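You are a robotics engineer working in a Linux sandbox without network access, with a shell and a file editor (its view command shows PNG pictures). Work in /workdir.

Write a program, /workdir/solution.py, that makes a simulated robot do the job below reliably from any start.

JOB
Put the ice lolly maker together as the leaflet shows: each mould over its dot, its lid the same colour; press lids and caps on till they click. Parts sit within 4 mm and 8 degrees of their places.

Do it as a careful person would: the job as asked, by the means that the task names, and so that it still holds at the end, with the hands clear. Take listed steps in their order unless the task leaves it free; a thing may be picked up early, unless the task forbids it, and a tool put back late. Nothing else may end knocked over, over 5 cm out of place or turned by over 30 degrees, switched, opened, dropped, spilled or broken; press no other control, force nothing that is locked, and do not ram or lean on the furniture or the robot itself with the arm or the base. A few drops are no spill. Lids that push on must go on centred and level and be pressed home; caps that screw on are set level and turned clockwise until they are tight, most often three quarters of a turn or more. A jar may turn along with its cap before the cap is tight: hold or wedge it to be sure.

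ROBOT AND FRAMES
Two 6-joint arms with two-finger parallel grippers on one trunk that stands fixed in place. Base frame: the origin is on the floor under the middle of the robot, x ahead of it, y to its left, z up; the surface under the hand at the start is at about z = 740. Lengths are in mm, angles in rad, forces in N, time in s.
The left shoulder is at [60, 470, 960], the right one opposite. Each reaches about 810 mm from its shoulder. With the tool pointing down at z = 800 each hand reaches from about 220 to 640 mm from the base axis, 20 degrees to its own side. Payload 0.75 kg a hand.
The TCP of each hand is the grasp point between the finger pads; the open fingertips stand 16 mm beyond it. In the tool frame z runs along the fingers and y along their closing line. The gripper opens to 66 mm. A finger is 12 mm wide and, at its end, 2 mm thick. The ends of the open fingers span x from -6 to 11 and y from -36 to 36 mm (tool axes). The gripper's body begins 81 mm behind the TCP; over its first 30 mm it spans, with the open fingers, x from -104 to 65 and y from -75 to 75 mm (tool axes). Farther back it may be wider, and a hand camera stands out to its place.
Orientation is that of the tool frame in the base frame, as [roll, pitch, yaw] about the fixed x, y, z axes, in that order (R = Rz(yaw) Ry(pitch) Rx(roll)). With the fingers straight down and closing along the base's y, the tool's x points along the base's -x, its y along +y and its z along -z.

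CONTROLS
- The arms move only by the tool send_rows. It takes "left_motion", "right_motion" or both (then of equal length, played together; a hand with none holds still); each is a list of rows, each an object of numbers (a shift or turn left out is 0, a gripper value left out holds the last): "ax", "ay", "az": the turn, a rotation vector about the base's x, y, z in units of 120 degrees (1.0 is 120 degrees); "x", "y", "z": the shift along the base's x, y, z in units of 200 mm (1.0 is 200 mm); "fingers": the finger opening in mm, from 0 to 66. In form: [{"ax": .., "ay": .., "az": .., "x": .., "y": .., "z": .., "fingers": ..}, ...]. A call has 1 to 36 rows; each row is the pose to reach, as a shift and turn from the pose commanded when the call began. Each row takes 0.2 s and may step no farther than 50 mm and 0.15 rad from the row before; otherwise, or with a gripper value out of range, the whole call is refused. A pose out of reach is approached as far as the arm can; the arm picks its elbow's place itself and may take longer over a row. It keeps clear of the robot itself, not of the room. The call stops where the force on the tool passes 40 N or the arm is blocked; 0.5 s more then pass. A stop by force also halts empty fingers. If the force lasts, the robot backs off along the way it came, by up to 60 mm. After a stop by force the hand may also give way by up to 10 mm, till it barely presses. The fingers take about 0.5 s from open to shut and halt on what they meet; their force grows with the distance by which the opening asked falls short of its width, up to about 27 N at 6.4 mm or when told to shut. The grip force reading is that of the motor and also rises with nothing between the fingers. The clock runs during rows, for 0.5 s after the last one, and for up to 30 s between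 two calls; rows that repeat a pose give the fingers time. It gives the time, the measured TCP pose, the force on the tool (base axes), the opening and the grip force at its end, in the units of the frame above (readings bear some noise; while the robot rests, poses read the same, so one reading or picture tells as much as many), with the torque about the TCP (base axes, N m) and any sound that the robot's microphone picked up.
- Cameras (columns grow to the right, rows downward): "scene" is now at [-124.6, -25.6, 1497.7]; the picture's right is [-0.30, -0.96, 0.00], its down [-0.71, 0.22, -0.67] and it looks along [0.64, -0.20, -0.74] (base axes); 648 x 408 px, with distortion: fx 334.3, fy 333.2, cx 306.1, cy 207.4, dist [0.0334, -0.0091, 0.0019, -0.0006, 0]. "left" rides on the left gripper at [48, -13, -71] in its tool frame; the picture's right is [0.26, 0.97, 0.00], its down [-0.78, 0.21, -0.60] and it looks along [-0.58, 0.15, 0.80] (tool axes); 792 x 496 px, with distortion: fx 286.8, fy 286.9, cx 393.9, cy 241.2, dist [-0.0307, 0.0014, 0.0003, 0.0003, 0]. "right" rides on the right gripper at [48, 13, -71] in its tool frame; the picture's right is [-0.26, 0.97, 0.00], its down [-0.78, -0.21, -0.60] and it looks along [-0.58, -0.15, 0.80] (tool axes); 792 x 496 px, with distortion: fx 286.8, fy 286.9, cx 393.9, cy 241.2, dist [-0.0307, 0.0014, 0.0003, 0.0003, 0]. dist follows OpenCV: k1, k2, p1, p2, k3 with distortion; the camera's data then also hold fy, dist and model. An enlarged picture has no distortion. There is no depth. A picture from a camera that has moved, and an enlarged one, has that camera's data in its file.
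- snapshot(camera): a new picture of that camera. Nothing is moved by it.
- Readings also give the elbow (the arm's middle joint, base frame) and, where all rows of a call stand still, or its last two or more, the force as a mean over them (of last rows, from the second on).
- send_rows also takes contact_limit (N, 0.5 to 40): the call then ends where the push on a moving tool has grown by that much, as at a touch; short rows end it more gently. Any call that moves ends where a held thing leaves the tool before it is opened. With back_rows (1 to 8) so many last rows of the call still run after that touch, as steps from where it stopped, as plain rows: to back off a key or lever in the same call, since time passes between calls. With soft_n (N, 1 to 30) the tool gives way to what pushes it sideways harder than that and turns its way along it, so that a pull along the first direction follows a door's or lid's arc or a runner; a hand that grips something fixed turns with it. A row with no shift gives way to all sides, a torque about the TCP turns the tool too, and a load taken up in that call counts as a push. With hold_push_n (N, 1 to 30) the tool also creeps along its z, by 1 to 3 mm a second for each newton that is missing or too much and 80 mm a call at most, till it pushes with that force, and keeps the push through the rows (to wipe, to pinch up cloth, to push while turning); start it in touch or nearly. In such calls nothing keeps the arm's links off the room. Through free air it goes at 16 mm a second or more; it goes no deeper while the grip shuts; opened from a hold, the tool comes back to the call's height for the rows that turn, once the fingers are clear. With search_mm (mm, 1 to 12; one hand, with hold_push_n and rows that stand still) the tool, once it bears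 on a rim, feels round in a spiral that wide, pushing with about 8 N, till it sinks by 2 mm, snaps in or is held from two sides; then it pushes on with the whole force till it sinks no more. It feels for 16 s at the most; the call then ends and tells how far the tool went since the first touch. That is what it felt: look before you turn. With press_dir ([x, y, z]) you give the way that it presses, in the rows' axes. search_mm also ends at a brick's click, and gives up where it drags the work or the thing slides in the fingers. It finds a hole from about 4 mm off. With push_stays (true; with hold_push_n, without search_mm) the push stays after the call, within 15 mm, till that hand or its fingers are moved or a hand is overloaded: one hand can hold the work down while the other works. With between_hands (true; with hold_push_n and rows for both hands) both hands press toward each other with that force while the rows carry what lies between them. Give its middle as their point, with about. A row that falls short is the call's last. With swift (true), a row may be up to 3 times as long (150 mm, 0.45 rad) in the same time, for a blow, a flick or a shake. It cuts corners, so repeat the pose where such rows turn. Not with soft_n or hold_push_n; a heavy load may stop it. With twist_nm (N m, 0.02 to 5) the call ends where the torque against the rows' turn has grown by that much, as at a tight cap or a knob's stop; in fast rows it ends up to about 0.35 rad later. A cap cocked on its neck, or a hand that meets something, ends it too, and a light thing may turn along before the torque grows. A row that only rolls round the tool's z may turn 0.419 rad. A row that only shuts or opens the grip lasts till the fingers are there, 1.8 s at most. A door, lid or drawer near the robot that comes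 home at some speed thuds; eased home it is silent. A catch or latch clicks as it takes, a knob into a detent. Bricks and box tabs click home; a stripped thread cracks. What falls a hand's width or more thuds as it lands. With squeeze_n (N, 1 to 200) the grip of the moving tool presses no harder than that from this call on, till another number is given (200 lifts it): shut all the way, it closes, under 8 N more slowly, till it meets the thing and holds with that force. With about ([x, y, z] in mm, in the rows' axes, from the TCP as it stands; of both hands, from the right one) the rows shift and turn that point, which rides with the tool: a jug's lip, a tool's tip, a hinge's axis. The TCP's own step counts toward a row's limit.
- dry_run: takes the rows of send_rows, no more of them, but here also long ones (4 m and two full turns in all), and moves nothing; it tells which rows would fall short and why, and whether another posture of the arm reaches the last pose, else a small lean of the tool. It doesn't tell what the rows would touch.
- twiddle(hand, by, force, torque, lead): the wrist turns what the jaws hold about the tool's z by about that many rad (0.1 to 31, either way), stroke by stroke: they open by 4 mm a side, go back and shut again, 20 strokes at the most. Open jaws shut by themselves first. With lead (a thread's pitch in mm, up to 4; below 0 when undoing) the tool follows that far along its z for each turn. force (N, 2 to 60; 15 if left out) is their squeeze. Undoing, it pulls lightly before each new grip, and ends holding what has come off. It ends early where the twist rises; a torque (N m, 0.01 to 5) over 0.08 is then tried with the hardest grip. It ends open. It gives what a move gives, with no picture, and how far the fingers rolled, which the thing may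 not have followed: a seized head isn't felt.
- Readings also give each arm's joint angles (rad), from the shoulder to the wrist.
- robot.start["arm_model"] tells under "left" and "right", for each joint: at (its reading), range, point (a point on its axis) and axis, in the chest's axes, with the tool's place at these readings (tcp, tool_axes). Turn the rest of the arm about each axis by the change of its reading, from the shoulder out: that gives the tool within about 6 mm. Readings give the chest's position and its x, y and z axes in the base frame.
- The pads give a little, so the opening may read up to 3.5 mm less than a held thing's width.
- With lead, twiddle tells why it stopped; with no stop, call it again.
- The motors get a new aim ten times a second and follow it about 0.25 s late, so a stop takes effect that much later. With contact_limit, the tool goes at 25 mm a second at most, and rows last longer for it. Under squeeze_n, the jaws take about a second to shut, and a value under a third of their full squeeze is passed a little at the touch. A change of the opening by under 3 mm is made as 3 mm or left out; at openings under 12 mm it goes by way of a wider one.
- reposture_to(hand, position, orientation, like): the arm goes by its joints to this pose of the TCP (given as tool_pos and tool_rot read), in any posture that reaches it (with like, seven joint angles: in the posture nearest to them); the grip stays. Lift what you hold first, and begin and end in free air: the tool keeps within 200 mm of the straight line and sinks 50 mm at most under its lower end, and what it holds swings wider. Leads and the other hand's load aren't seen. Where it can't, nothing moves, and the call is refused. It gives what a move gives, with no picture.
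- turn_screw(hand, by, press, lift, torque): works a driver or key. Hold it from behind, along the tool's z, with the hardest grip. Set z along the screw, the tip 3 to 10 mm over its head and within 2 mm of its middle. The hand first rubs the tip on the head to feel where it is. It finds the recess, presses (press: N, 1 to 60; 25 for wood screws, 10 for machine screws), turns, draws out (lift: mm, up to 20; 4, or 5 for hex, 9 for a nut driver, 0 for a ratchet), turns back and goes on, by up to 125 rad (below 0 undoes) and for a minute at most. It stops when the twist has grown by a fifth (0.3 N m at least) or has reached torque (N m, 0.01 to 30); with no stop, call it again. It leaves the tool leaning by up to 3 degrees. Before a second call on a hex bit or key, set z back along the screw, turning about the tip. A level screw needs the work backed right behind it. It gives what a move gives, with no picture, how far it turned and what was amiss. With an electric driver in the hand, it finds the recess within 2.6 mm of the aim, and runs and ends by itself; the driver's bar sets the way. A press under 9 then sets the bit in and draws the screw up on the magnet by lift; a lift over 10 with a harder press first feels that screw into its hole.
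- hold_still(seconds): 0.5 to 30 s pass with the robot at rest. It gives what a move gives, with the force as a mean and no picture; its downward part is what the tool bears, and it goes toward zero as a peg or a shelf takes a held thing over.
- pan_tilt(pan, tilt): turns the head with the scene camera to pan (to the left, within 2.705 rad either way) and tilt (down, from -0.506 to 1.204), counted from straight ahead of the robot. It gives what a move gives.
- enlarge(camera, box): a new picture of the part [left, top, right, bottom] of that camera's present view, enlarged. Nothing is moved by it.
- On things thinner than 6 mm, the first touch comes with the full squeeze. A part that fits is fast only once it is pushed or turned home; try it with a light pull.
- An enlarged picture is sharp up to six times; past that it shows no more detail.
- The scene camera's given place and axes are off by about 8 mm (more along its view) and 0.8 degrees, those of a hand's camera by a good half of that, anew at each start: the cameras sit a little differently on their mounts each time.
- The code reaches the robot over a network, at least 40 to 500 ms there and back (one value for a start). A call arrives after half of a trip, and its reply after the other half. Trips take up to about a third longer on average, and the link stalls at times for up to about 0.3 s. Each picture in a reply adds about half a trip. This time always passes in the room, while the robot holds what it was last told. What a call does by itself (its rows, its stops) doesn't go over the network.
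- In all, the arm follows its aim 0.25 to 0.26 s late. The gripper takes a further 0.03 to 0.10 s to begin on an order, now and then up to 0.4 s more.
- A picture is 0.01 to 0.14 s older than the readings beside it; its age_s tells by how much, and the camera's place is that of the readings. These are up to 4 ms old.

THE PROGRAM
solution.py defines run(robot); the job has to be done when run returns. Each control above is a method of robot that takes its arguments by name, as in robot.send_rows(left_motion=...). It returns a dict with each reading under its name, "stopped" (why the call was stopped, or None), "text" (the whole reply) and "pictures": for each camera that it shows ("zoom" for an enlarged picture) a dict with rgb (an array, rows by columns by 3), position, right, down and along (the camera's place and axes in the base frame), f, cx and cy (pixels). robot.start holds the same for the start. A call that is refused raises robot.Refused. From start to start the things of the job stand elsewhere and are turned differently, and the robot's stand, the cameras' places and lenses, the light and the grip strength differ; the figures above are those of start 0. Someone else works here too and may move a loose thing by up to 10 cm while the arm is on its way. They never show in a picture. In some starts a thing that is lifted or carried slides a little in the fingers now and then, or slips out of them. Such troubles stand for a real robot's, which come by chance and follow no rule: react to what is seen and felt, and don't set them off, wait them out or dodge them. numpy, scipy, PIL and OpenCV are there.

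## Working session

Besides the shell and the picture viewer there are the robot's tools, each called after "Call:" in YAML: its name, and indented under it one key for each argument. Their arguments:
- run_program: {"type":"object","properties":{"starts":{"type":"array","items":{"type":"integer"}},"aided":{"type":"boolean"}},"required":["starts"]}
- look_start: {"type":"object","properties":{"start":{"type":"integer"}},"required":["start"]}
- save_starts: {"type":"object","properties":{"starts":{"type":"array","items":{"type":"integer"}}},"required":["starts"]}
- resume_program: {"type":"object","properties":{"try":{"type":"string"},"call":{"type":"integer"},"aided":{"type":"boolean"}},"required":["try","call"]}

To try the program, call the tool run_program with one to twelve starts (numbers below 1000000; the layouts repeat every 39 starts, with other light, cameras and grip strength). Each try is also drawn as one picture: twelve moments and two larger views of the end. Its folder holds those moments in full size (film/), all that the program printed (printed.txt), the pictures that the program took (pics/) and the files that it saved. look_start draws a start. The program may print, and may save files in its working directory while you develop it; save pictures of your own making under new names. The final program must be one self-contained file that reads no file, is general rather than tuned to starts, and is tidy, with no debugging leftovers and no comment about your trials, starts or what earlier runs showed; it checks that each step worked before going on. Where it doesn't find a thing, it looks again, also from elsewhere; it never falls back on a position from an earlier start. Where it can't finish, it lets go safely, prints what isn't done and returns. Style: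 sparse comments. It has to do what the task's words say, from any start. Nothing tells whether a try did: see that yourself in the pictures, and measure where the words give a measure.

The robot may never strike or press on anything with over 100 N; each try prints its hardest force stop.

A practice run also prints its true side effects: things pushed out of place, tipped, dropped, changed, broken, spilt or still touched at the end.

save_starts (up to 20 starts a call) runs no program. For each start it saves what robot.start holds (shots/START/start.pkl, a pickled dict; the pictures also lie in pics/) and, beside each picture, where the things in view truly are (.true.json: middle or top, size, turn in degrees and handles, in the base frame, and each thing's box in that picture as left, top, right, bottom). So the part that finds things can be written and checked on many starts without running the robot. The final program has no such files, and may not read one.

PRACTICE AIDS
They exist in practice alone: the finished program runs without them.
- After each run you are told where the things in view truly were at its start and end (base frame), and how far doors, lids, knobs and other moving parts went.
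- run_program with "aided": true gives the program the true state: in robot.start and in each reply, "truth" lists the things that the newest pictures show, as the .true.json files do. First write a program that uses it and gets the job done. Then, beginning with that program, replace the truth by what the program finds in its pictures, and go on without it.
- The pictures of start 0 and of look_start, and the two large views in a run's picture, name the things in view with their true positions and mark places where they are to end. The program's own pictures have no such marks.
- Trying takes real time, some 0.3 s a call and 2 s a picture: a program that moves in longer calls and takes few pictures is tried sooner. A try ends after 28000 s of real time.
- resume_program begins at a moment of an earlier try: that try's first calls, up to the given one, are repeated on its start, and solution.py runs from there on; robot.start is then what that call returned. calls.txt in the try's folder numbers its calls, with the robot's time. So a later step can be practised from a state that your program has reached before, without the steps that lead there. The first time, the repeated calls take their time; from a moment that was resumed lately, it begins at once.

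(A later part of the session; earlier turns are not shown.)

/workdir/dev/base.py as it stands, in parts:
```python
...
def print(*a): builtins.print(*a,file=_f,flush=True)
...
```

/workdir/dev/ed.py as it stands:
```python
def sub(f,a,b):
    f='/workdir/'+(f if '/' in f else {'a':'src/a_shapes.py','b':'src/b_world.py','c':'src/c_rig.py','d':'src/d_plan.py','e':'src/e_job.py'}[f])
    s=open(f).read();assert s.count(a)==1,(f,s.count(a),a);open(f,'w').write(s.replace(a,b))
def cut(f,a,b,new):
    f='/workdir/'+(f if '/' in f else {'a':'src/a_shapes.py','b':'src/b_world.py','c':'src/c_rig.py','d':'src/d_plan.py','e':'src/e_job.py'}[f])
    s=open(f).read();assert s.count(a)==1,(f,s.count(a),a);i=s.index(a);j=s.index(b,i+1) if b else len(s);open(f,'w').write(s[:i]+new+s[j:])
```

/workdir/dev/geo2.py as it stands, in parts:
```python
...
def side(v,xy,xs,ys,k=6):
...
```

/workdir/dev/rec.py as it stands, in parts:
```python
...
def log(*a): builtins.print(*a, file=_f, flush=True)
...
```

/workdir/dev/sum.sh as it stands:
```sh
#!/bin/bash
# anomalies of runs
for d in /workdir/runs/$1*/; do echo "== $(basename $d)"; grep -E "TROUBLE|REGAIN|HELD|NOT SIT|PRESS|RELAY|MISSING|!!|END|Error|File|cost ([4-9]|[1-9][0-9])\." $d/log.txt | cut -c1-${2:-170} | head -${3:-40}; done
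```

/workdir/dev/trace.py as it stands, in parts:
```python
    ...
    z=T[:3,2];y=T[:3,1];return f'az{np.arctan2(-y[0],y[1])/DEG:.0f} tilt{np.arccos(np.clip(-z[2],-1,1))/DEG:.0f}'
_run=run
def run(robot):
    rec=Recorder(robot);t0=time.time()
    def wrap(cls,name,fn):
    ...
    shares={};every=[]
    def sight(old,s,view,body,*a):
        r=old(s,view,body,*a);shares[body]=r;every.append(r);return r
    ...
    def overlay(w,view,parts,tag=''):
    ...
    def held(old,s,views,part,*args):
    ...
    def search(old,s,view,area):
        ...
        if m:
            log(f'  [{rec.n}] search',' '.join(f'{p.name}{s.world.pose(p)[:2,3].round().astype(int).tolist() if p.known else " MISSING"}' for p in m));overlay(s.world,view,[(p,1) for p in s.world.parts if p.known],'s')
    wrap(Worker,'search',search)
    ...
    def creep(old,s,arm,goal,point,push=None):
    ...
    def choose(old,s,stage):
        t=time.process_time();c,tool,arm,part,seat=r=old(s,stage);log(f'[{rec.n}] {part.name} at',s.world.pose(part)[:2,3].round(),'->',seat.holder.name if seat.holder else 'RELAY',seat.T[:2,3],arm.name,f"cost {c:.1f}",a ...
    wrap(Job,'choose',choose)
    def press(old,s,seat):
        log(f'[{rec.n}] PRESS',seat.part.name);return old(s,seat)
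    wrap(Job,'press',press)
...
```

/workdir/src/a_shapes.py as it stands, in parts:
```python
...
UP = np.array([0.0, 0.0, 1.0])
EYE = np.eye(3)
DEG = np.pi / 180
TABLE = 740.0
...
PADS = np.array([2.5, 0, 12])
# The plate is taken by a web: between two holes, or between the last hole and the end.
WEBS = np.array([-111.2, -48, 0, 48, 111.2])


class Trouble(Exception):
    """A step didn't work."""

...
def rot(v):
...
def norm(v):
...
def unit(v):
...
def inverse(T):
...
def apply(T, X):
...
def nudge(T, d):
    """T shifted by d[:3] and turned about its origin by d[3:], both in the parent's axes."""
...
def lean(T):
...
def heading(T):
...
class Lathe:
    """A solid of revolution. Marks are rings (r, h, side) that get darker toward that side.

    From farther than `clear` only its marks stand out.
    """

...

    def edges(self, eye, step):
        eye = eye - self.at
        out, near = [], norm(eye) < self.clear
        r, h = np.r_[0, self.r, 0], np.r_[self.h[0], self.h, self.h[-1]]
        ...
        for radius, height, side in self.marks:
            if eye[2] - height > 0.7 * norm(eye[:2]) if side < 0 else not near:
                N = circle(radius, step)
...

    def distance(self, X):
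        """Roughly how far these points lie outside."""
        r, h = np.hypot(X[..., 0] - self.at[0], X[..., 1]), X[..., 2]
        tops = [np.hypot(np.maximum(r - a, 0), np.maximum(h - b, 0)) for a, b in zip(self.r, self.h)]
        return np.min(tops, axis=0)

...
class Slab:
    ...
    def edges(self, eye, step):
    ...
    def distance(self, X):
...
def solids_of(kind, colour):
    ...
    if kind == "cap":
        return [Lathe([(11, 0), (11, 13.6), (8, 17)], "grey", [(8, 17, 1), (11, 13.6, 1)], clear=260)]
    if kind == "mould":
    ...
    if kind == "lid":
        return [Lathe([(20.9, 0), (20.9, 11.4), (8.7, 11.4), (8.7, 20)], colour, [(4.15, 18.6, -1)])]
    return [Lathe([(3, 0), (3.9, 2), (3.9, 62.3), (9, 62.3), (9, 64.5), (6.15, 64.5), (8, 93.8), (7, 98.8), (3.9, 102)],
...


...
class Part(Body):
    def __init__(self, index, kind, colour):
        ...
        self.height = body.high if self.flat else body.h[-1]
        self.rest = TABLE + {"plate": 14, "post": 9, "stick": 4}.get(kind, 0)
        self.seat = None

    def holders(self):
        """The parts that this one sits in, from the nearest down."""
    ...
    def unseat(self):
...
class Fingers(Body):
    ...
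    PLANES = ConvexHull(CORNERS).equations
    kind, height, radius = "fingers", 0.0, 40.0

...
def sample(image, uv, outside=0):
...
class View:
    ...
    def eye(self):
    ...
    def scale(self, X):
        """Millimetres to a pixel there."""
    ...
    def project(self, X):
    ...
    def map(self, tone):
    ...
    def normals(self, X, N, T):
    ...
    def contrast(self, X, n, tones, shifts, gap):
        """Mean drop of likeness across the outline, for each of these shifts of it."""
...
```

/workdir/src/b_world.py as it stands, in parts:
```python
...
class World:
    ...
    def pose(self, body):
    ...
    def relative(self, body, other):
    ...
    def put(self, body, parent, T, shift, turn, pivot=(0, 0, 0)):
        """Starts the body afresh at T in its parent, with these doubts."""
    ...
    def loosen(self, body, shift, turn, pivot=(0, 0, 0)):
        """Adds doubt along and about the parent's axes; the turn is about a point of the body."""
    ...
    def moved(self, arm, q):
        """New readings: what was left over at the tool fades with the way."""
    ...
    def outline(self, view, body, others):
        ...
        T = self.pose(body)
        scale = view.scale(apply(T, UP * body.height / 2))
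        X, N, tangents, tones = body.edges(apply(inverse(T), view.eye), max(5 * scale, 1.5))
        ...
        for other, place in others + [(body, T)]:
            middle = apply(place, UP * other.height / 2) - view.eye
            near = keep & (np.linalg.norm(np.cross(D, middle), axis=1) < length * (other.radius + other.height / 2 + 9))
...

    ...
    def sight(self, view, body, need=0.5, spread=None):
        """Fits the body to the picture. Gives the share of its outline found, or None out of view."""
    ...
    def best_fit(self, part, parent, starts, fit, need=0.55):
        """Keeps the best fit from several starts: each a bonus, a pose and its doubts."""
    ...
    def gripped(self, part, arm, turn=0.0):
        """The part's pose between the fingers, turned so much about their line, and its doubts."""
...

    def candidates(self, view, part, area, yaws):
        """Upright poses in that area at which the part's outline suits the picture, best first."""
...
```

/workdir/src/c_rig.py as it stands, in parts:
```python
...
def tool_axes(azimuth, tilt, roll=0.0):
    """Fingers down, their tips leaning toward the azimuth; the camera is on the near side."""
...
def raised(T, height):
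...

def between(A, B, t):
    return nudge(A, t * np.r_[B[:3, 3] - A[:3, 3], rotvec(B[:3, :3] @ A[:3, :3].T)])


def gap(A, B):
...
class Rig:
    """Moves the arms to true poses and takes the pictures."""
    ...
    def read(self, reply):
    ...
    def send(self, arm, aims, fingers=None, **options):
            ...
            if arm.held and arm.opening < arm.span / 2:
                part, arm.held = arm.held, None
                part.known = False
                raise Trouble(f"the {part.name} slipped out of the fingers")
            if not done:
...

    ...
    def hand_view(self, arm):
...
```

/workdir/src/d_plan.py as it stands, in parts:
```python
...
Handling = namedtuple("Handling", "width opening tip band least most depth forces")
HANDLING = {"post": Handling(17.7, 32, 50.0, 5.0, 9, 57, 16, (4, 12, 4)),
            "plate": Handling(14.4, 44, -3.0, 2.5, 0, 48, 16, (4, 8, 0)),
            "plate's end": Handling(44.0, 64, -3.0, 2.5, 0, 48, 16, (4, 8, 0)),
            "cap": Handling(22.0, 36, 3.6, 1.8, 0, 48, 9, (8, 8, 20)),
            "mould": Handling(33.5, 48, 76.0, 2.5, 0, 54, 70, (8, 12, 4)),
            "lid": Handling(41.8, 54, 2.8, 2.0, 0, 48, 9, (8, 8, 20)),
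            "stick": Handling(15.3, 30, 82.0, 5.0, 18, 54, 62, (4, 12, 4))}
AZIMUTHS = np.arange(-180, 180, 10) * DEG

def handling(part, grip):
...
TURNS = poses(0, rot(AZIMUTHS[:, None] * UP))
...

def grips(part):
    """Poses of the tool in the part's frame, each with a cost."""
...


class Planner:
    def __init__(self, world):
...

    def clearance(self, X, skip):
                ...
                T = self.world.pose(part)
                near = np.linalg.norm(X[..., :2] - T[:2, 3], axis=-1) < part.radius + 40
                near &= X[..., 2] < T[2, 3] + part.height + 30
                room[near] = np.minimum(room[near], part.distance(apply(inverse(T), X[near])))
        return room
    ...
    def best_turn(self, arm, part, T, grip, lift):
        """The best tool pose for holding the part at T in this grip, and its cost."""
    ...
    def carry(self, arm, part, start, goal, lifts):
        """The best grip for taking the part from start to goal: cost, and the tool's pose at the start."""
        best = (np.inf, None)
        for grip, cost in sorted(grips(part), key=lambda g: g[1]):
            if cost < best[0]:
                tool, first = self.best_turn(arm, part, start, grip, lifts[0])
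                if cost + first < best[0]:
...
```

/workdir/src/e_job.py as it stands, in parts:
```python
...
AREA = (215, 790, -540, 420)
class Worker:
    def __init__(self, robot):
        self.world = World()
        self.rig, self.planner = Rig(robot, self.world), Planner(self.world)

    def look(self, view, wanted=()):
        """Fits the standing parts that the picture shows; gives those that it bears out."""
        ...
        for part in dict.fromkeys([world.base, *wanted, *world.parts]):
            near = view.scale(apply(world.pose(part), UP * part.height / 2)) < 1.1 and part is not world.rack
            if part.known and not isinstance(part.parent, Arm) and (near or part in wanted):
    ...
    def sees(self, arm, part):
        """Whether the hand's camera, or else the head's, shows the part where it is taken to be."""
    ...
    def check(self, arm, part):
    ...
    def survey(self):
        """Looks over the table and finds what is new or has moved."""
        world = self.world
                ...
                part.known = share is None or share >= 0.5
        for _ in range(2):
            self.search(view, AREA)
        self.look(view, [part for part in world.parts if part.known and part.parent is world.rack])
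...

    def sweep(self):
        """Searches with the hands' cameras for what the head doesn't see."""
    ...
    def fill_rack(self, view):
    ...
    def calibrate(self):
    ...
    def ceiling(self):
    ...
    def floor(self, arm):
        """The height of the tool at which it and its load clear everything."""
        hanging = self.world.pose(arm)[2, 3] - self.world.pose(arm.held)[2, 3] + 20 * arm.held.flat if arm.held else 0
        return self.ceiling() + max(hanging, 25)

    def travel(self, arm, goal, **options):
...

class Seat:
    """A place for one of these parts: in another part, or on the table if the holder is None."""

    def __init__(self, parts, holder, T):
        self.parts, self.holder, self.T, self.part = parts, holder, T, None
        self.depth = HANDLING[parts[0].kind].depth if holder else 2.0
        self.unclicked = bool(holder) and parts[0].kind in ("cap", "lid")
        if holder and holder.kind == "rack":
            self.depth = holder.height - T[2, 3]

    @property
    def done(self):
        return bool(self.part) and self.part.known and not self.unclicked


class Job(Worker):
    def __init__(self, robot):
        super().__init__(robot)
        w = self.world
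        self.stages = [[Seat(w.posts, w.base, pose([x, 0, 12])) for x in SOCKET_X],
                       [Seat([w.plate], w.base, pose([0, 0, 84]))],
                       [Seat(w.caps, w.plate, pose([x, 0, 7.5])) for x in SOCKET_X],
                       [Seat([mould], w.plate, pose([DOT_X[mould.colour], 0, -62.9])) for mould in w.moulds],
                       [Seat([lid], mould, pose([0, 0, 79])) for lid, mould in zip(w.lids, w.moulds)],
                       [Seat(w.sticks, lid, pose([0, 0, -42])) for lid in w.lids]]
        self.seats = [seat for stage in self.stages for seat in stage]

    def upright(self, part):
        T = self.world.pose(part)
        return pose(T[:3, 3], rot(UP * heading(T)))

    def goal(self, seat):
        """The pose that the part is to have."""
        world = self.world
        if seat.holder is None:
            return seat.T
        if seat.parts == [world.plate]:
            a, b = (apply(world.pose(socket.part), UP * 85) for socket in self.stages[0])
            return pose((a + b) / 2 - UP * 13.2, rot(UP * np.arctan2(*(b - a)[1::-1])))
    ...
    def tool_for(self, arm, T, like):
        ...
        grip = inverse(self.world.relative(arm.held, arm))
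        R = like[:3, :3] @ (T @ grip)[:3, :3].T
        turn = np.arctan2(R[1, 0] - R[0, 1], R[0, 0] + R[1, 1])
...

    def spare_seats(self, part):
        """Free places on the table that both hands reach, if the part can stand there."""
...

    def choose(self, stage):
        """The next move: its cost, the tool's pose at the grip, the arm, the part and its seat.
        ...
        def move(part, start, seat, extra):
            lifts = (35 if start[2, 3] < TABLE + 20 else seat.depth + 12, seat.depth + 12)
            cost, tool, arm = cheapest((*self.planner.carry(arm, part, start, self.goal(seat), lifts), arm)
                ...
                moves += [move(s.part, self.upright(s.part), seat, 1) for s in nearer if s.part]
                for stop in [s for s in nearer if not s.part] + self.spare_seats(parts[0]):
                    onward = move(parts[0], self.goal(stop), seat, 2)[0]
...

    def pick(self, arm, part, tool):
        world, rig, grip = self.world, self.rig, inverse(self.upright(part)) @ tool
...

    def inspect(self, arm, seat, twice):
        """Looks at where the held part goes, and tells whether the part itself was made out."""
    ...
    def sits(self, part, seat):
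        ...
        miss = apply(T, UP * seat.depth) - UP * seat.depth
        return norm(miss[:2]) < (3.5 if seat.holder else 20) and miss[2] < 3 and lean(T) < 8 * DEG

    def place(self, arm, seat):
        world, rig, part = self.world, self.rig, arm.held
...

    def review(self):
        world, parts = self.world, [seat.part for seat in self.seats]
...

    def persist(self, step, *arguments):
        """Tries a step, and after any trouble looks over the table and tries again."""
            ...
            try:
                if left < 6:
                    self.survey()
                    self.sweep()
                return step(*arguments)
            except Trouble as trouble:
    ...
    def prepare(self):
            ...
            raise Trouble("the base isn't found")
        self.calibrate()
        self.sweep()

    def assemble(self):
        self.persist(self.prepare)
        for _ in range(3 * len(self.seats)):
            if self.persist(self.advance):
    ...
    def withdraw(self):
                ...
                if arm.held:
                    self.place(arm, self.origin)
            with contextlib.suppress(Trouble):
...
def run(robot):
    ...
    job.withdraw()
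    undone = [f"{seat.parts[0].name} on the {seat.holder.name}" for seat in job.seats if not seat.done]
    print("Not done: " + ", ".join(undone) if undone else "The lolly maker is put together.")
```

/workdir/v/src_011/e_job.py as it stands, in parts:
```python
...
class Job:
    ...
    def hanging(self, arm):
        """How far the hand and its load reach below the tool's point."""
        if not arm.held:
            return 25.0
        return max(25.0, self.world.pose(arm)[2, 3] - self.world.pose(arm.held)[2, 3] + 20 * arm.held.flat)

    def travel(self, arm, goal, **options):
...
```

View /workdir/v/a.png

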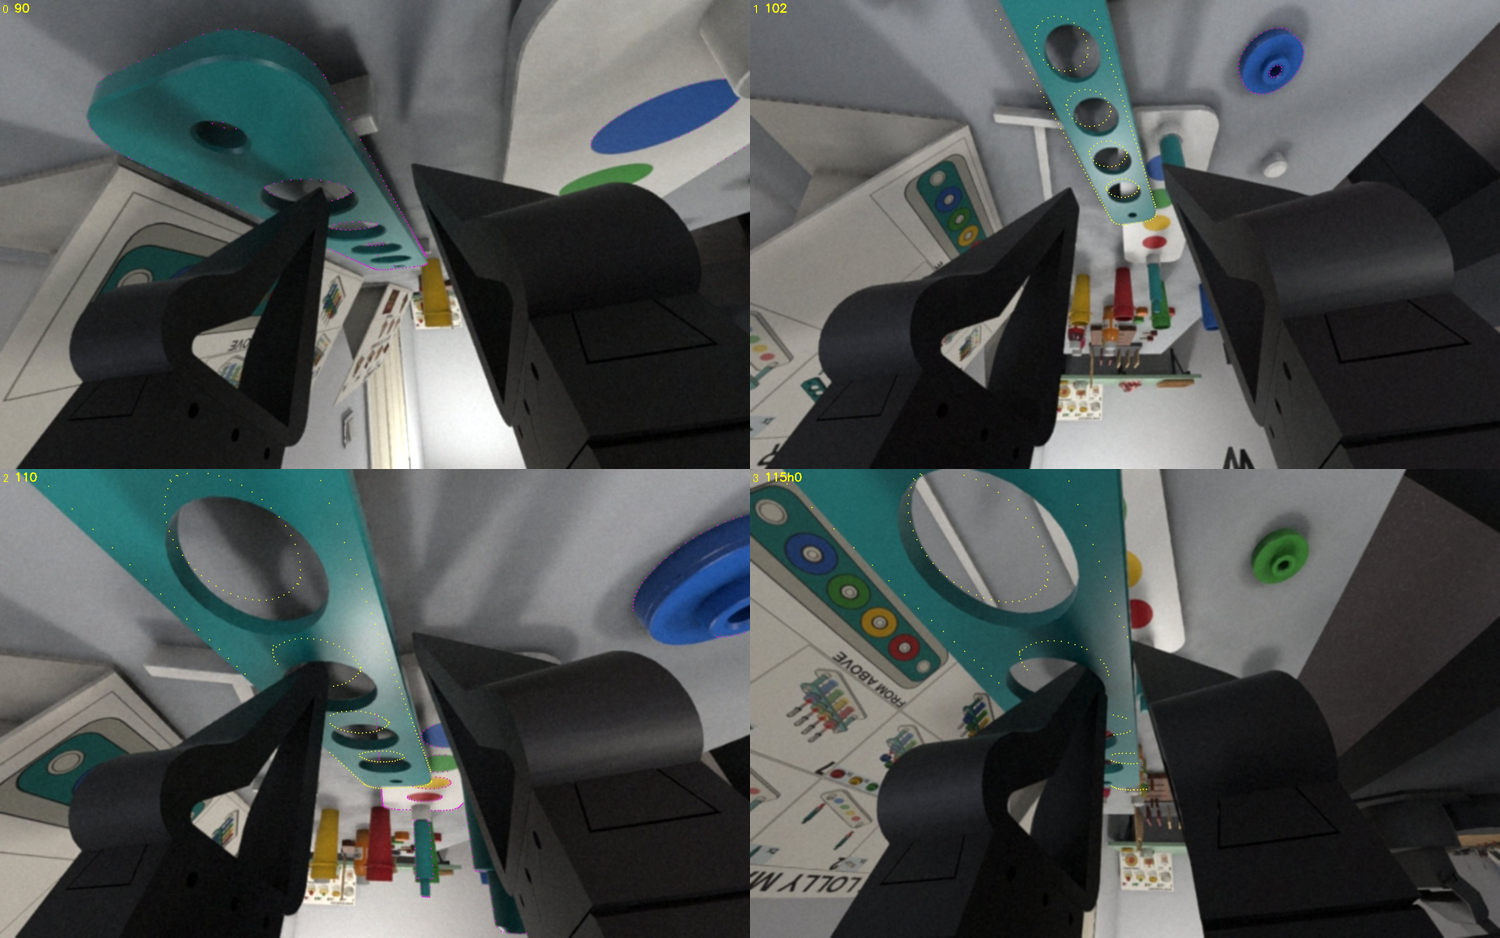

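```bash
cd /workdir; grep -B2 "!!" runs/020_start44/log.txt | cut -c1-170 | head -8; python3 - <<'E'
import glob,re,collections,numpy as np
P=collections.defaultdict(list);S=collections.defaultdict(list);H=collections.defaultdict(list)
for f in glob.glob('/workdir/runs/017*/log.txt')+glob.glob('/workdir/runs/020*/log.txt'):
    k=None
    for l in open(f):
        m=re.match(r'\[\d+\] (?:\w+ )?(\w+) at',l)
        if m:k=m[1]
        if 'sink' in l and '*' in l:
            st=re.findall(r'p(\d+):(-?[\d.]+)',l);P[k].append(int(st[-1][0]));H[k]+=[float(st[-2][1])] if len(st)>1 else []
        if 'release' in l: S[k].append(float(l.split()[-1]))
for k in P: print(k,sorted(collections.Counter(P[k]).items()),np.percentile(H[k],[5,50,95]))
for k in S: print(k,np.percentile(S[k],[0,5,50,95,100]))
E
dev/sum.sh 020 130 6 | grep -vE "HELD (post|stick|plate) True \(0.(68|73),\) \[.*\] d[0-4]\.|start44|cost"|head -40
```

```text
  [692] look head  | ppl:0.0
  [692] look held cap True (0.68,) [0.95] d0.0 0.1deg lean 0.1
  [695] !! stopped in row 1 (right hand): the force on the tool passed its limit at 40 N (the readings are from after the stop); the commanded pose is now the measured on
--
  [721] look head  | ppl:0.0
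  [721] look held cap True (0.68,) [0.95] d0.1 0.0deg lean 0.5
  [722] !! stopped in row 2 (right hand): the force on the tool passed its limit at 40 N (the readings are from after the stop); the commanded pose is now the measured on
cap [(8, 3), (12, 10), (16, 15), (20, 6)] [-0.74   0.35   1.235]
lid [(8, 7), (12, 32), (16, 19), (20, 10)] [-0.5    0.35   0.965]
post [16.2 16.3 16.5 16.6 16.8]
plate [ 9.5   9.59 11.5  42.61 42.7 ]
cap [20.4 20.5 20.7 21.1 21.2]
mould [32.6 32.7 33.  33.3 33.4]
lid [40.1 40.3 40.8 41.2 41.3]
stick [13.7  14.   14.2  14.47 14.6 ]
== 020_start19
  [107] HELD plate True (0.73,) [0.99] d6.6 4.4deg lean 4.5
  [107] NOT SITTING [ 4.2 -0.4  8.2] 4.5
  [185] HELD cap False (0.73,) [0.66] d0.0 0.0deg lean 0.2
== 020_start41
  [192] HELD blue mould True (0.73,) [0.93] d5.2 3.5deg lean 3.6
  [225] HELD green mould False (0.73,) [0.81] d0.0 0.0deg lean 1.7
  [226] HELD green mould True (0.68,) [0.74 0.94] d3.3 1.9deg lean 0.7
== 020_start42
  [111] HELD cap True (0.73,) [0.92] d3.2 1.1deg lean 1.2
  [165] HELD blue mould True (0.73,) [0.95] d3.5 0.1deg lean 0.3
  [10] search red mould[299, 45] yellow mould[562, 72] green mould[626, 236] blue mould[422, 84] base[435, -109] plate[558, -145] 
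  [10] search cap MISSING
  [23] search cap MISSING
  [25] search cap MISSING
  [27] search cap MISSING
  [133] HELD cap True (0.73,) [0.95] d7.7 13.5deg lean 11.9
== 020_start46
  [39] HELD post False (0.68,) [0.8 0. ] d0.0 0.0deg lean 0.6
  [39] HELD post False (0.55, True) [] d0.0 0.0deg lean 0.6
  [39] HELD post True (0.55, True) [] d0.1 0.3deg lean 0.9
  [52] HELD post False (0.68,) [0.9 0. ] d0.0 0.0deg lean 0.5
== 020_start48
  [72] HELD post False (0.68,) [0.87 0.36] d0.0 0.0deg lean 1.4
  [72] HELD post True (0.55, True) [] d1.1 2.4deg lean 3.6
  [72] NOT SITTING [0.5 0.9 3.4] 3.6
  [78] HELD post False (0.68,) [0.95 0.33] d0.0 0.0deg lean 0.4
== 020_start49
  [10] search red mould[529, 303] yellow mould[293, 15] green mould[622, 238] blue mould[451, 224] base[413, 31] plate[560, -45] r
  [10] search cap MISSING
  [23] search cap MISSING
  [25] search cap MISSING
  [27] search cap MISSING
== 020_start52
  [31] HELD post True (0.73,) [0.93] d5.3 1.3deg lean 2.0
  [118] !! stopped in row 5 (left hand): the held thing left the tool; the commanded pose is now the measured one None ['stopped i
[118] TROUBLE the plate slipped out of the fingers
== 020_start53
  [36] HELD post False (0.68,) [0.98 0.14] d0.0 0.0deg lean 0.9
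  [36] HELD post False (0.55, True) [] d0.0 0.0deg lean 0.9
```

```bash
cd /workdir; cp -r src /tmp/src_020; cd dev; python3 - <<'E'
from ed import *
# shapes
sub('a','''WEBS = np.array([-111.2, -48, 0, 48, 111.2])
''','''WEBS = np.array([-111.2, -48, 0, 48, 111.2])
# How a part may lie after a fall: its lean in degrees and the height of its foot over the table.
FALLEN = {"plate": [(0, 4)], "post": [(90, 8.85)], "cap": [(90, 11), (180, 17)], "mould": [(84, 13.1)],
          "lid": [(90, 20.9), (180, 20)], "stick": [(89, 7.5)]}
''')
sub('a','''    """A solid of revolution. Marks are rings (r, h, side) that get darker toward that side.

    From farther than `clear` only its marks stand out.
    """''','''    """A solid of revolution. Marks are rings (r, h, side) that get darker toward that side.

    From above and farther than `clear` only its marks stand out.
    """''')
sub('a','out, near = [], norm(eye) < self.clear','out, near = [], norm(eye) < self.clear or eye[2] < 0.3 * norm(eye)')
sub('a','''            if eye[2] - height > 0.7 * norm(eye[:2]) if side < 0 else not near:''',
'''            rise = eye[2] - height if height else -eye[2]
            if rise > 0.7 * norm(eye[:2]) if side < 0 else not near:''')
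sub('a','tops = [np.hypot(np.maximum(r - a, 0), np.maximum(h - b, 0)) for a, b in zip(self.r, self.h)]',
 'tops = [np.hypot(np.maximum(r - a, 0), h - np.clip(h, 0, b)) for a, b in zip(self.r, self.h)]')
sub('a','[(8, 17, 1), (11, 13.6, 1)], clear=260','[(8, 17, 1), (11, 13.6, 1), (5.1, 0, -1)], clear=260')
sub('a','colour, [(4.15, 18.6, -1)])','colour, [(4.15, 18.6, -1), (17.1, 0, -1)])')
sub('a','''        self.rest = TABLE + {"plate": 14, "post": 9, "stick": 4}.get(kind, 0)
        self.seat = None
''','''        self.middle = UP * self.height / 2
        self.standing = [] if self.slender else [pose(UP * (TABLE + 14 * (kind == "plate")))]
        self.fallen = [pose(UP * (TABLE + h), rot(EYE[1] * angle * DEG)) for angle, h in FALLEN.get(kind, ())]
        self.seat, self.places = None, []
''')
sub('b','scale = view.scale(apply(T, UP * body.height / 2))','scale = view.scale(apply(T, body.middle))')
sub('a','kind, height, radius = "fingers", 0.0, 40.0','kind, middle = "fingers", np.zeros(3)')
sub('b','middle = apply(place, UP * other.height / 2) - view.eye','middle = apply(place, other.middle) - view.eye')
sub('e','view.scale(apply(world.pose(part), UP * part.height / 2))','view.scale(apply(world.pose(part), part.middle))')
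cut('b','    def candidates(self, view, part, area, yaws):',None,'''    def candidates(self, view, part, area, rest, yaws):
        """Poses in that area, lying like `rest`, at which the part's outline suits the picture, best first."""
        view.T = self.pose(view.camera)
        step, cell = (5.0, 150) if part.flat else (2.5, 50)
        grid = np.mgrid[area[0]:area[1]:step, area[2]:area[3]:step].reshape(2, -1).T
        grid = np.c_[grid, np.full(len(grid), apply(rest, part.middle)[2])]
        tone = np.maximum(view.map("yellow"), view.map("green")) if part is self.base else view.map(part.colour)
        around = int({"base": 130, "plate": 24, "rack": 24}.get(part.kind, 4) / view.scale(grid.mean(0)))
        tone = cv2.dilate((tone > 0.3).astype(np.float32), np.ones((around, around)))
        grid = grid[sample(tone, view.project(grid + rest[2, 2] * 0.4 * part.middle)) > 0.5]
        cells = np.unique(grid[:, :2] // cell, axis=0, return_inverse=True)[1].ravel()
        found = []
        for k, yaw in itertools.product(set(cells), yaws):
            R = rot(UP * yaw) @ rest[:3, :3]
            places = grid[cells == k] - R @ part.middle
            T = pose(places.mean(0), R)
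            X, N, tangents, tones = part.edges(apply(inverse(T), view.eye), 12 if part.flat else 4)
            some = slice(None, None, len(X) // 50 + 1)
            X, N, tangents = apply(T, X[some]), N[some] @ R.T, tangents[some] @ R.T
            score = view.contrast(X, view.normals(X, N, tangents)[1], tones[some], places - T[:3, 3],
                                  step / view.scale(T[:3, 3]) * (1.2 if part.flat else 0.8))
            found += [(score[j], pose(places[j], R)) for j in np.argsort(-score)[:20 // len(yaws) + 1]]
        others = [(p, inverse(self.pose(p))) for p in self.parts
                  if p.known and p.colour == part.colour and part not in p.holders()]
        best = []
        for score, T in sorted(found, key=lambda f: -f[0]):
            if not score > 0.22 or len(best) == 5:
                break
            line = apply(T, part.middle) + np.outer(np.arange(0, 200, 4), unit(view.eye - T[:3, 3]))
            taken = any(p.distance(apply(back, line)).min() < 1 for p, back in others)
            if not taken and all(norm((T - B)[:2, 3]) > 15 for _, B in best):
                best.append((score, T))
        return best

    def find(self, view, part, area, fallen):
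        """Looks for the part anywhere in the area (x from, x to, y from, y to), standing or also fallen."""
        def fit():
            share = self.sight(view, part, 0.55, 10 if part.flat else 3.5)
            return share and share - 0.12 * (lean(part.T) > 1)

        starts = []
        for k, rest in enumerate(part.standing + part.fallen * fallen):
            lying, propped = abs(rest[2, 2]) < 0.5, part.flat and k > 0
            yaws = np.arange(0, 360 if part is self.base or lying else 1 + 179 * part.flat, 5 + 5 * lying) * DEG
            if any(p.parent is part for p in self.parts):
                yaws = heading(self.pose(part)) + np.arange(-85, 90, 5) * DEG
            tilt = 0.08 if propped else 0.03 if lying else 0.002
            doubts = [40, 40, 0.3 + 8 * propped], [tilt, tilt, 0.1 * (part.flat or lying)], part.middle
            starts += [(score, T, *doubts) for score, T in self.candidates(view, part, area, rest, yaws)]
        return self.best_fit(part, None, starts, fit)
''')
# rig: a part that slips out
sub('c','''                part, arm.held = arm.held, None
                part.known = False
''','''                part, arm.held = arm.held, None
                part.known, part.parent = False, None
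''')
# planner
cut('d','HANDLING = {','AZIMUTHS','''HANDLING = {"post": Handling(16.5, 32, 50.0, 5.0, 9, 57, 16, (4, 12, 4)),
            "plate": Handling(14.2, 44, -5.0, 2.0, 0, 48, 16, (4, 8, 0)),
            "plate's end": Handling(43.5, 64, -5.0, 2.0, 0, 48, 16, (4, 8, 0)),
            "cap": Handling(21.0, 36, 3.6, 1.8, 0, 48, 9, (8, 8, 8)),
            "mould": Handling(33.0, 48, 76.0, 2.5, 0, 54, 70, (8, 12, 4)),
            "lid": Handling(41.0, 54, 2.8, 2.0, 0, 48, 9, (8, 8, 8)),
            "stick": Handling(14.2, 30, 82.0, 5.0, 18, 54, 62, (4, 12, 4))}
''')
cut('d','def grips(part):','class Planner','''def grips(part, T):
    """Poses of the tool in the frame of a part at T, each with a cost."""
    how, fallen, out = HANDLING[part.kind], lean(T) > 1, []
    ways = itertools.product((-8, -4, 0, 4, 8), WEBS) if part.flat else [(0, 0)]
    tilts = range(42, 142, 6) if fallen else range(how.least, how.most + 1, 3)
    for (roll, across), tilt in itertools.product(ways, tilts):
        R, slant = tool_axes(0.0, tilt * DEG, roll * DEG), np.sin(tilt * DEG)
        ahead = (3.5 if fallen else 7) if part.slender else 4
        tip = max(how.tip, TABLE + 1.5 - apply(T, [-across, 0, 0])[2]) if part.flat else how.tip
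        grip = pose(R=rot(UP * np.pi / 2 * part.flat)) @ pose([ahead * slant, across, tip + 6 * slant] - R @ [2.5, 0, 16], R)
        effort = (tilt - 45) / 50 if fallen else tilt / (22 if part.flat else 28)
        out.append((grip, effort ** 2 + (roll / 6) ** 2 + (across / 90) ** 2))
    return out


''')
sub('d','''                near = np.linalg.norm(X[..., :2] - T[:2, 3], axis=-1) < part.radius + 40
                near &= X[..., 2] < T[2, 3] + part.height + 30
''','''                near = np.linalg.norm(X - apply(T, part.middle), axis=-1) < np.hypot(part.radius, part.height / 2) + 30
''')
cut('d','''        for grip, cost in sorted(grips(part)''',None,'''        for grip, cost in sorted(grips(part, start), key=lambda g: g[1]):
            if cost < best[0]:
                tool, first = self.best_turn(arm, part, start, grip, lifts[0], part.flat)
                if cost + first < best[0]:
                    best = min(best, (cost + first + self.best_turn(arm, part, goal, grip, lifts[1])[1], tool),
                               key=lambda b: b[0])
        return best
''')
sub('d',', lifts[0], part.flat)',', lifts[0])')
E
grep -n "\.rest\b" ../src/*.py
```

```text
../src/e_job.py:94:            world.put(part, world.rack, pose([x, y, part.rest - TABLE]), [0.5, 0.5, 0.3], [0.015, 0.015, 0], UP * 12)
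../src/e_job.py:382:        T = seat.T if seat.holder else pose([*self.upright(part)[:2, 3], part.rest], self.upright(part)[:3, :3])
```

```bash
cd /workdir/dev; python3 - <<'E'
from ed import *
sub('e','''        self.rig, self.planner = Rig(robot, self.world), Planner(self.world)
''','''        self.rig, self.planner = Rig(robot, self.world), Planner(self.world)
        self.table_edge, self.racked, self.begun = None, False, False
''')
sub('e','"""Looks over the table and finds what is new or has moved."""','"""Looks over the table and searches what is new or has moved; gives those parts."""')
cut('e','''        for _ in range(2):
            self.search(view, AREA)''','    def sweep(self):','''        lost = self.missing()
        for _ in range(2):
            self.search(view, AREA)
        self.look(view, [part for part in world.parts if part.known and part.parent is world.rack])
        return lost

    def missing(self):
        world = self.world
        first = world.moulds + [world.base, world.plate, world.rack] + world.lids + world.caps
        return [part for part in first + (world.posts + world.sticks) * self.racked if not part.known]

    def search(self, view, area):
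        """Looks for each missing part where it came from and where it was going, then all over the area."""
        world = self.world
        for part in self.missing():
            for seat in part.places[::-1]:
                if seat.holder and seat.part in (None, part) and not part.known and world.best_fit(
                        part, seat.holder, [(0, seat.T, 0.5, [0.02, 0.02, 0])], lambda: world.sight(view, part),
                        0.55 if seat.part else 0.7):
                    seat.take(part)
            if not part.known and world.find(view, part, area, self.begun):
                part.unseat()
                if part is world.rack and not self.racked:
                    self.fill_rack(view)

''')
sub('e','''            world.put(part, world.rack, pose([x, y, part.rest - TABLE]), [0.5, 0.5, 0.3], [0.015, 0.015, 0], UP * 12)
''','''            foot = pose([x, y, 9 if part.kind == "post" else 4])
            world.put(part, world.rack, foot, [0.5, 0.5, 0.3], [0.015, 0.015, 0], UP * 12)
        self.racked = True
''')
sub('e','''        hanging = self.world.pose(arm)[2, 3] - self.world.pose(arm.held)[2, 3] + 20 * arm.held.flat if arm.held else 0
        return self.ceiling() + max(hanging, 25)
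''','''        if not arm.held:
            return self.ceiling() + 25
        return self.ceiling() + (45 if arm.held.flat else max(25, gap(self.world.pose(arm), self.world.pose(arm.held))[0]))
''')
cut('e','class Seat:','class Job(','''class Seat:
    """A place for one of these parts: in another part, or on the table if the holder is None."""

    def __init__(self, parts, holder, T):
        self.parts, self.holder, self.T, self.part = parts, holder, T, None
        self.final = bool(holder) and holder.kind != "rack"
        self.depth = HANDLING[parts[0].kind].depth if self.final else holder.height - T[2, 3] if holder else 2.0
        self.snaps = self.unclicked = self.final and parts[0].kind in ("cap", "lid")
        self.presses = 0
        # A part that is let go within this height of home stays in the seat.
        self.reach = 6 if self.snaps else 3

    def take(self, part):
        part.unseat()
        if self.final:
            self.part, part.seat = part, self

    @property
    def filled(self):
        return bool(self.part) and self.part.known

    @property
    def due(self):
        """Whether there is work left that is worth trying."""
        return not self.filled or self.unclicked and self.presses < 3


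''')
sub('e','''        self.seats = [seat for stage in self.stages for seat in stage]

    def upright(self, part):
        T = self.world.pose(part)
        return pose(T[:3, 3], rot(UP * heading(T)))
''','''        self.seats = [seat for stage in self.stages for seat in stage]
        self.tries = 0

    def resting(self, part):
        """The part's pose; in a holder, without the slight lean that its play allows."""
        T = self.world.pose(part)
        return pose(T[:3, 3], rot(UP * heading(T))) if part.parent else T

    def overlap(self, part, tool):
        """How far the fingertips reach below the part's top."""
        T = self.world.pose(part)
        return T[2, 3] + max(part.height * T[2, 2], 0) + part.radius * np.sin(lean(T)) - tip_height(tool)
''')
sub('e','R = like[:3, :3] @ (T @ grip)[:3, :3].T','R = (inverse(T) @ like @ inverse(grip))[:3, :3]')
cut('e','    def spare_seats(self, part):','    def choose(','''    def spare_seats(self, part, lying):
        """Free places on the table that both hands reach, where the part can stand or also lie."""
        if part.flat:
            return []
        spots = np.array(list(itertools.product((50, 75, 100), range(-200, 201, 25), [0]))) + EYE[0] * self.table_edge
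        room = np.min([other.distance(apply(inverse(self.world.pose(other)), spots + UP * TABLE))
                       for other in self.world.parts if other.known and other is not part], axis=0)
        cost = np.abs(spots[:, 1]) + 20 * np.maximum(70 - room, 0)
        places = [pose(spots[k]) @ T for k in np.argsort(cost + 0.5 * spots[:, 0])[:3] for T in part.standing]
        if lying:
            side = pose(-EYE[0] * part.height / 2) @ part.fallen[0]
            places += [pose(spots[np.argmin(cost - 2 * spots[:, 0])]) @ turn @ side for turn in TURNS[::4]]
        return [Seat([part], None, T) for T in places]

''')
sub('e','35 if start[2, 3] < TABLE + 20 else','35 if start[2, 3] < TABLE + 30 else')
sub('e','''                for stop in [s for s in nearer if not s.part] + self.spare_seats(parts[0]):''',
'''                fallen = any(lean(self.resting(part)) > 1 for part in parts)
                for stop in [s for s in nearer if not s.part] + self.spare_seats(parts[0], fallen):''')
cut('e','    def pick(self, arm, part, tool):','    def inspect(','''    def handiest(self, part):
        """The arm and the tool pose that take hold of the part most easily."""
        T = self.resting(part)
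        _, tool, arm = min(((*self.planner.carry(arm, part, T, T, (20, 20)), arm) for arm in self.world.arms),
                           key=lambda move: move[0])
        if tool is None:
            raise Trouble(f"no hand reaches the {part.name}")
        return arm, tool

    def examine(self, part):
        """Tells from close by how a part stands or lies."""
        arm, tool = self.handiest(part)
        middle = apply(self.world.pose(part), part.middle)
        self.travel(arm, raised(tool, 70), fingers=66)
        view, part.known = self.rig.hand_view(arm), False
        self.look(view)
        self.world.find(view, part, np.repeat(middle[:2], 2) + [-30, 30, -30, 30], True)

    def pick(self, arm, part, tool, seat):
        world, rig, grip = self.world, self.rig, inverse(self.resting(part)) @ tool
        how, over = handling(part, grip), self.overlap(part, tool)
        band = min(how.band, 1.8) if lean(self.resting(part)) > 1 else how.band
        self.planner.shunned.append((arm, tool))
        back = min((self.floor(arm) - tool[2, 3]) / -tool[2, 2], 130)
        self.travel(arm, pose([*(tool[:2, 3] - back * tool[:2, 2]), self.floor(arm)], tool[:3, :3]), fingers=how.opening)
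        self.check(arm, part)
        self.travel(arm, raised(self.resting(part) @ grip, over + 9))
        self.check(arm, part)
        self.settle(arm, raised(self.resting(part) @ grip, over + 4), PADS, 2.5, 8, 2)
        miss = self.settle(arm, self.resting(part) @ grip, PADS, 1.3, band, 5)
        if norm(miss[:2]) > 3.5 or abs(miss[2]) > band + 2:
            raise Trouble(f"the fingers don't get round the {part.name}")
        self.check(arm, part)
        rig.grip(arm, 0)
        if abs(arm.opening - how.width) > 3.2:
            rig.grip(arm, how.opening)
            raise Trouble(f"the fingers didn't close on the {part.name}")
        origin = part.seat or Seat([part], part.parent, part.T if part.parent else self.resting(part))
        part.unseat()
        world.put(part, arm, *world.gripped(part, arm))
        arm.held, arm.span, part.places, self.tries = part, arm.opening, [origin, seat], 0
        self.lift(arm, 32)
        if origin.holder is world.rack:
            world.loosen(world.rack, [2, 2, 0], [0, 0, 0.02])
        elif origin.holder:
            self.jostled()
        self.planner.shunned.pop()

''')
sub('e','return norm(miss[:2]) < (3.5 if seat.holder else 20) and miss[2] < 3 and lean(T) < 8 * DEG','return norm(miss[:2]) < 3.5 and miss[2] < seat.reach and lean(T) < 8 * DEG')
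cut('e','    def place(self, arm, seat):','    def review(','''    def best_tool(self, arm, seat):
        """The cost and the tool pose for putting the held part into that seat."""
        grip = self.world.relative(arm, arm.held)
        return self.planner.best_turn(arm, arm.held, self.goal(seat), grip, seat.depth + 12)[::-1]

    def place(self, arm, seat):
        world, rig, part = self.world, self.rig, arm.held
        forces = HANDLING[part.kind].forces if seat.holder else (0, 0, 0)

        def afresh():
            cost, tool = self.best_tool(arm, seat)
            if cost == np.inf:
                raise Trouble(f"the {part.name} can't be brought to its place in this grip")
            return tool

        def aim(twice):
            if not self.inspect(arm, seat, twice) and seat.holder:
                raise Trouble(f"the {part.name} isn't made out in the fingers")
            like = self.tool_for(arm, self.goal(seat), tool)
            like = like if gap(like, tool)[1] < 6 * DEG else afresh()
            return raised(like, max(0, TABLE + 1 - tip_height(like)))

        tool = afresh()
        self.travel(arm, raised(tool, max(self.ceiling() + 20 * part.flat - self.goal(seat)[2, 3], seat.depth + 20)))
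        tool = aim(False)
        for attempt, offset in enumerate([(0, 0), (0, 0), (1.5, 0), (-1.5, 0), (0, 1.5), (0, -1.5)]):
            for _ in range(3):
                rig.line(arm, [self.within_reach(arm, raised(tool, seat.depth + 10))])
                tool, before = aim(part.slender or part.flat or attempt > 0), tool
                if gap(tool, before)[1] < 3 * DEG:
                    break
            goal, foot = nudge(tool, np.r_[offset, 0, 0, 0, 0]), world.relative(part, arm)[:3, 3]
            rig.clicked = False
            self.settle(arm, raised(goal, seat.depth + 4.5), foot, 1.0, 3.2, 4)
            left = self.sink(arm, goal, foot, seat.depth, forces)
            rig.creep(arm, world.pose(arm), foot, 0)
            self.jostled()
            if rig.clicked and seat.snaps or not seat.holder and (left < seat.reach or attempt > 1):
                return self.release(arm, seat)
            if left < seat.reach and (self.sits(part, seat) if self.inspect(arm, seat, part.slender)
                                      else attempt > 1 and left > -2):
                return self.release(arm, seat)
            self.lift(arm, seat.depth + 10 - left)
            self.jostled()
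            if left < seat.depth - 8 or seat.snaps:
                tool = aim(True)
        self.planner.shunned.append((arm, tool))
        raise Trouble(f"the {part.name} doesn't go into its place")

    def release(self, arm, seat):
        world, part = self.world, arm.held
        T, over = seat.T.copy(), self.overlap(part, world.pose(arm))
        if not seat.holder:
            T[:2, 3] = world.pose(part)[:2, 3]
        opening, arm.held = handling(part, world.relative(arm, part)).opening, None
        self.rig.grip(arm, opening)
        tilt = 0.03 if lean(T) > 0.03 else 0.002
        world.put(part, seat.holder, T, [2, 2, 0.3], [tilt, tilt, max(tilt, 0.02 * part.flat)], part.middle)
        seat.take(part)
        seat.unclicked, seat.presses = seat.snaps and not self.rig.clicked, 0
        self.jostled()
        self.lift(arm, over + 14)
        if not self.sees(arm, part):
            part.known = False
            raise Trouble(f"the {part.name} isn't seen where it was put")

    def set_down(self, arm):
        """Puts the held part back where it came from, or else on the table."""
        part = arm.held
        spare = sorted(self.spare_seats(part, True), key=lambda s: self.best_tool(arm, s)[0] + 5 * lean(s.T))
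        for seat in part.places[:1] + spare[:2]:
            try:
                return self.place(arm, seat)
            except Trouble:
                if not arm.held:
                    raise
        raise Trouble(f"the {part.name} can't be set down")

    def jostled(self):
        """After a touch, the base may have slid and what sits in it may have shifted within its play."""
        self.world.loosen(self.world.base, [2, 2, 0], [0, 0, 0.01])
        for seat in self.seats:
            if seat.filled and seat.part.flat:
                self.world.put(seat.part, seat.holder, seat.T, [0.8, 0.8, 0.3], [0.005, 0.003, 0.005])
            elif seat.filled:
                tilt, rise = 0.01 if seat.snaps and not seat.unclicked else 0.02, 1.5 * seat.unclicked
                self.world.put(seat.part, seat.holder, raised(seat.T, rise), [0.4, 0.4, 0.4 + rise], [tilt, tilt, 0],
                               UP * seat.depth / 2)

    def press(self, seat):
        """Presses a lid or cap with the fingertips until it clicks."""
        world, rig, part = self.world, self.rig, seat.part
        height, opening = (17.0, 0) if part.kind == "cap" else (11.4, 27)
        arm, tool = self.handiest(part)
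        corner = np.array([2.5 + 6 * min(1, -tool[2, 0] / 0.1), 0, 16])

        def aim():
            middle = world.pose(part)[:2, 3]
            return pose([*middle, self.goal(seat)[2, 3] + height] - tool[:3, :3] @ corner, tool[:3, :3])

        self.planner.shunned.append((arm, tool))
        self.travel(arm, raised(aim(), 22), fingers=HANDLING[part.kind].opening)
        self.check(arm, part)
        rig.grip(arm, opening)
        rig.clicked = False
        self.settle(arm, raised(aim(), 8), corner, 1.0, 3, 4)
        self.sink(arm, aim(), corner, 0, (12, 12, 32))
        seat.unclicked, seat.presses = not rig.clicked, seat.presses + 1
        rig.creep(arm, world.pose(arm), corner, 0)
        self.lift(arm, 25)
        self.jostled()
        if not self.sees(arm, part):
            part.known = False
        if seat.unclicked or not part.known:
            raise Trouble(f"the {part.name} isn't home")
        self.planner.shunned.pop()

    def advance(self):
        """Takes the next step; with all done, it checks the work. True once that is borne out."""
        stage = next((stage for stage in self.stages if any(seat.due for seat in stage)), None)
        if not stage:
            return self.review()
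        arm = next((arm for arm in self.world.arms if arm.held), None)
        for seat in stage:
            for part in seat.parts + [seat.holder] + seat.holder.holders():
                if not part.known:
                    raise Trouble(f"the {part.name} isn't found")
            if seat.part and seat.due and not arm:
                return self.press(seat)
        if not arm:
            _, tool, arm, part, seat = self.choose(stage)
            self.pick(arm, part, tool, seat)
        self.tries += 1
        return self.set_down(arm) if self.tries > 2 else self.place(arm, arm.held.places[1])

''')
cut('e','''                if left < 6:''','''                return step(''','''                if left < 6:
                    self.recover()
''')
sub('e','''    def persist(self''','''    def recover(self):
        lost = self.survey()
        self.sweep()
        for part in lost:
            if self.begun and part.known and part.fallen and not part.parent:
                self.examine(part)

    def persist(self''')
sub('e','''        self.calibrate()
        self.sweep()
''','''        self.calibrate()
        self.sweep()
        self.begun = True
''')
sub('e','range(3 * len(self.seats))','range(4 * len(self.seats))')
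sub('e','self.place(arm, self.origin)','self.set_down(arm)')
sub('e','for seat in job.seats if not seat.done]','for seat in job.seats\n              if not seat.filled or seat.unclicked]')
sub('c','''def between(A, B, t):''','''def tip_height(tool):
    return apply(tool, [[-3.5, 0, 16], [8.5, 0, 16]])[:, 2].min()


def between(A, B, t):''')
s=open('/workdir/src/e_job.py').read().replace('self.upright(','self.resting(');open('/workdir/src/e_job.py','w').write(s)
sub('dev/trace.py','def sight(old,s,view,body,*a):','def sight(old,s,view,body,*a):')
sub('dev/trace.py',"f'{p.name}{s.world.pose(p)[:2,3].round().astype(int).tolist() if p.known else \" MISSING\"}'","where(s.world,p)")
sub('dev/trace.py',"_run=run\n","""def where(w,p):
    T=w.pose(p);a=T[:3,2]
    return p.name+(f'{apply(T,p.middle).round().astype(int).tolist()}'+(f'L{lean(T)/DEG:.0f}h{np.arctan2(a[1],a[0])/DEG:.0f}' if lean(T)>.03 else '')+(f'in {p.parent.name}' if p.parent else '') if p.known else ' MISSING')
_run=run
""")
sub('dev/trace.py',"    def press(old,s,seat):","""    def examine(old,s,p):
        old(s,p);log(f'[{rec.n}] EXAMINE',where(s.world,p))
    wrap(Job,'examine',examine)
    def find(old,s,view,part,area,fallen):
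        t=time.process_time();every.clear();r=old(s,view,part,area,fallen)
        if fallen: log(f'  [{rec.n}] find',where(s,part),np.array(every,float),f'cpu {time.process_time()-t:.0f}');overlay(s,view,[(part,1)]*r,'f')
        return r
    wrap(World,'find',find)
    def press(old,s,seat):""")
sub('dev/trace.py',"log(f'[{rec.n}] PRESS',seat.part.name)","log(f'[{rec.n}] press',seat.part.name)")
sub('dev/trace.py',"seat.T[:2,3],arm.name","seat.T[:2,3].round(),f'L{lean(seat.T)/DEG:.0f}',arm.name")
E
grep -n "seat.done\|\.rest\b\|self.origin\|self.target\|self.arm\b" ../src/*.py; cat t_plan.py | sed -n 7,30p; cd ..; sed -i 's/PRESS|RELAY/EXAMINE|RELAY/' dev/sum.sh;  dev/build.sh abcde dev/rec.py dev/trace.py
```

```text
def load(n):
    f=glob.glob(f'/workdir/shots/{n}/pics/*scene*.true.json')[0];t=json.load(open(f));t=t if isinstance(t,list) else t['things'];w=World();return w,t
KIND={'lolly stand base':'base','mould plate':'plate','stand post':'post','lolly stick':'stick','post cap':'cap'}
def build(n):
    w,t=load(n);used=set()
    for a in w.arms:a.q=np.array([0,.2,1.5,0,1.4,0])
    for th in t:
        nm=th['name'];kind=KIND.get(nm) or('lid' if 'mould lid' in nm else 'mould' if 'lolly mould' in nm else None)
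        if not kind: continue
        p=next(p for p in w.parts if p.kind==kind and p not in used and(p.colour not in COLOURS or p.colour in nm));used.add(p)
        w.put(p,None,pose([*th['centre'][:2],p.rest],rot(UP*th['yaw']*DEG)),1,0)
    return w
if __name__=='__main__':
  for n in range(20):
    w=build(n);pl=Planner(w);B=w.base.T;t0=time.time();fit=set()
    out=f'{n} b{B[:2,3].round()} '
    def go(ps,T):
        ps=[p for p in ps if p.known and p not in fit]
        if not ps: return ''
        c,tool,a,p=min([(*pl.carry(a,p,p.T,T,(35,HANDLING[p.kind].depth+12)),a,p) for a in w.arms for p in ps],key=lambda x:x[0])
        s=f'{p.T[:2,3].astype(int)}'*int(c>3);p.T=T;fit.add(p);return f'{a.name[0]}{azt(tool)}/{c:.0f}{s} '
    far=lambda xs,sgn:sorted(xs,key=lambda x:-sgn*apply(B,[x,0,0])[1])
    out+='P '+''.join(go(w.posts,B@pose([x,0,12])) for x in far(SOCKET_X,1))+'T '+go([w.plate],B@pose([0,0,84]))
    out+='C '+''.join(go(w.caps,B@pose([x,0,91])) for x in SOCKET_X)
```

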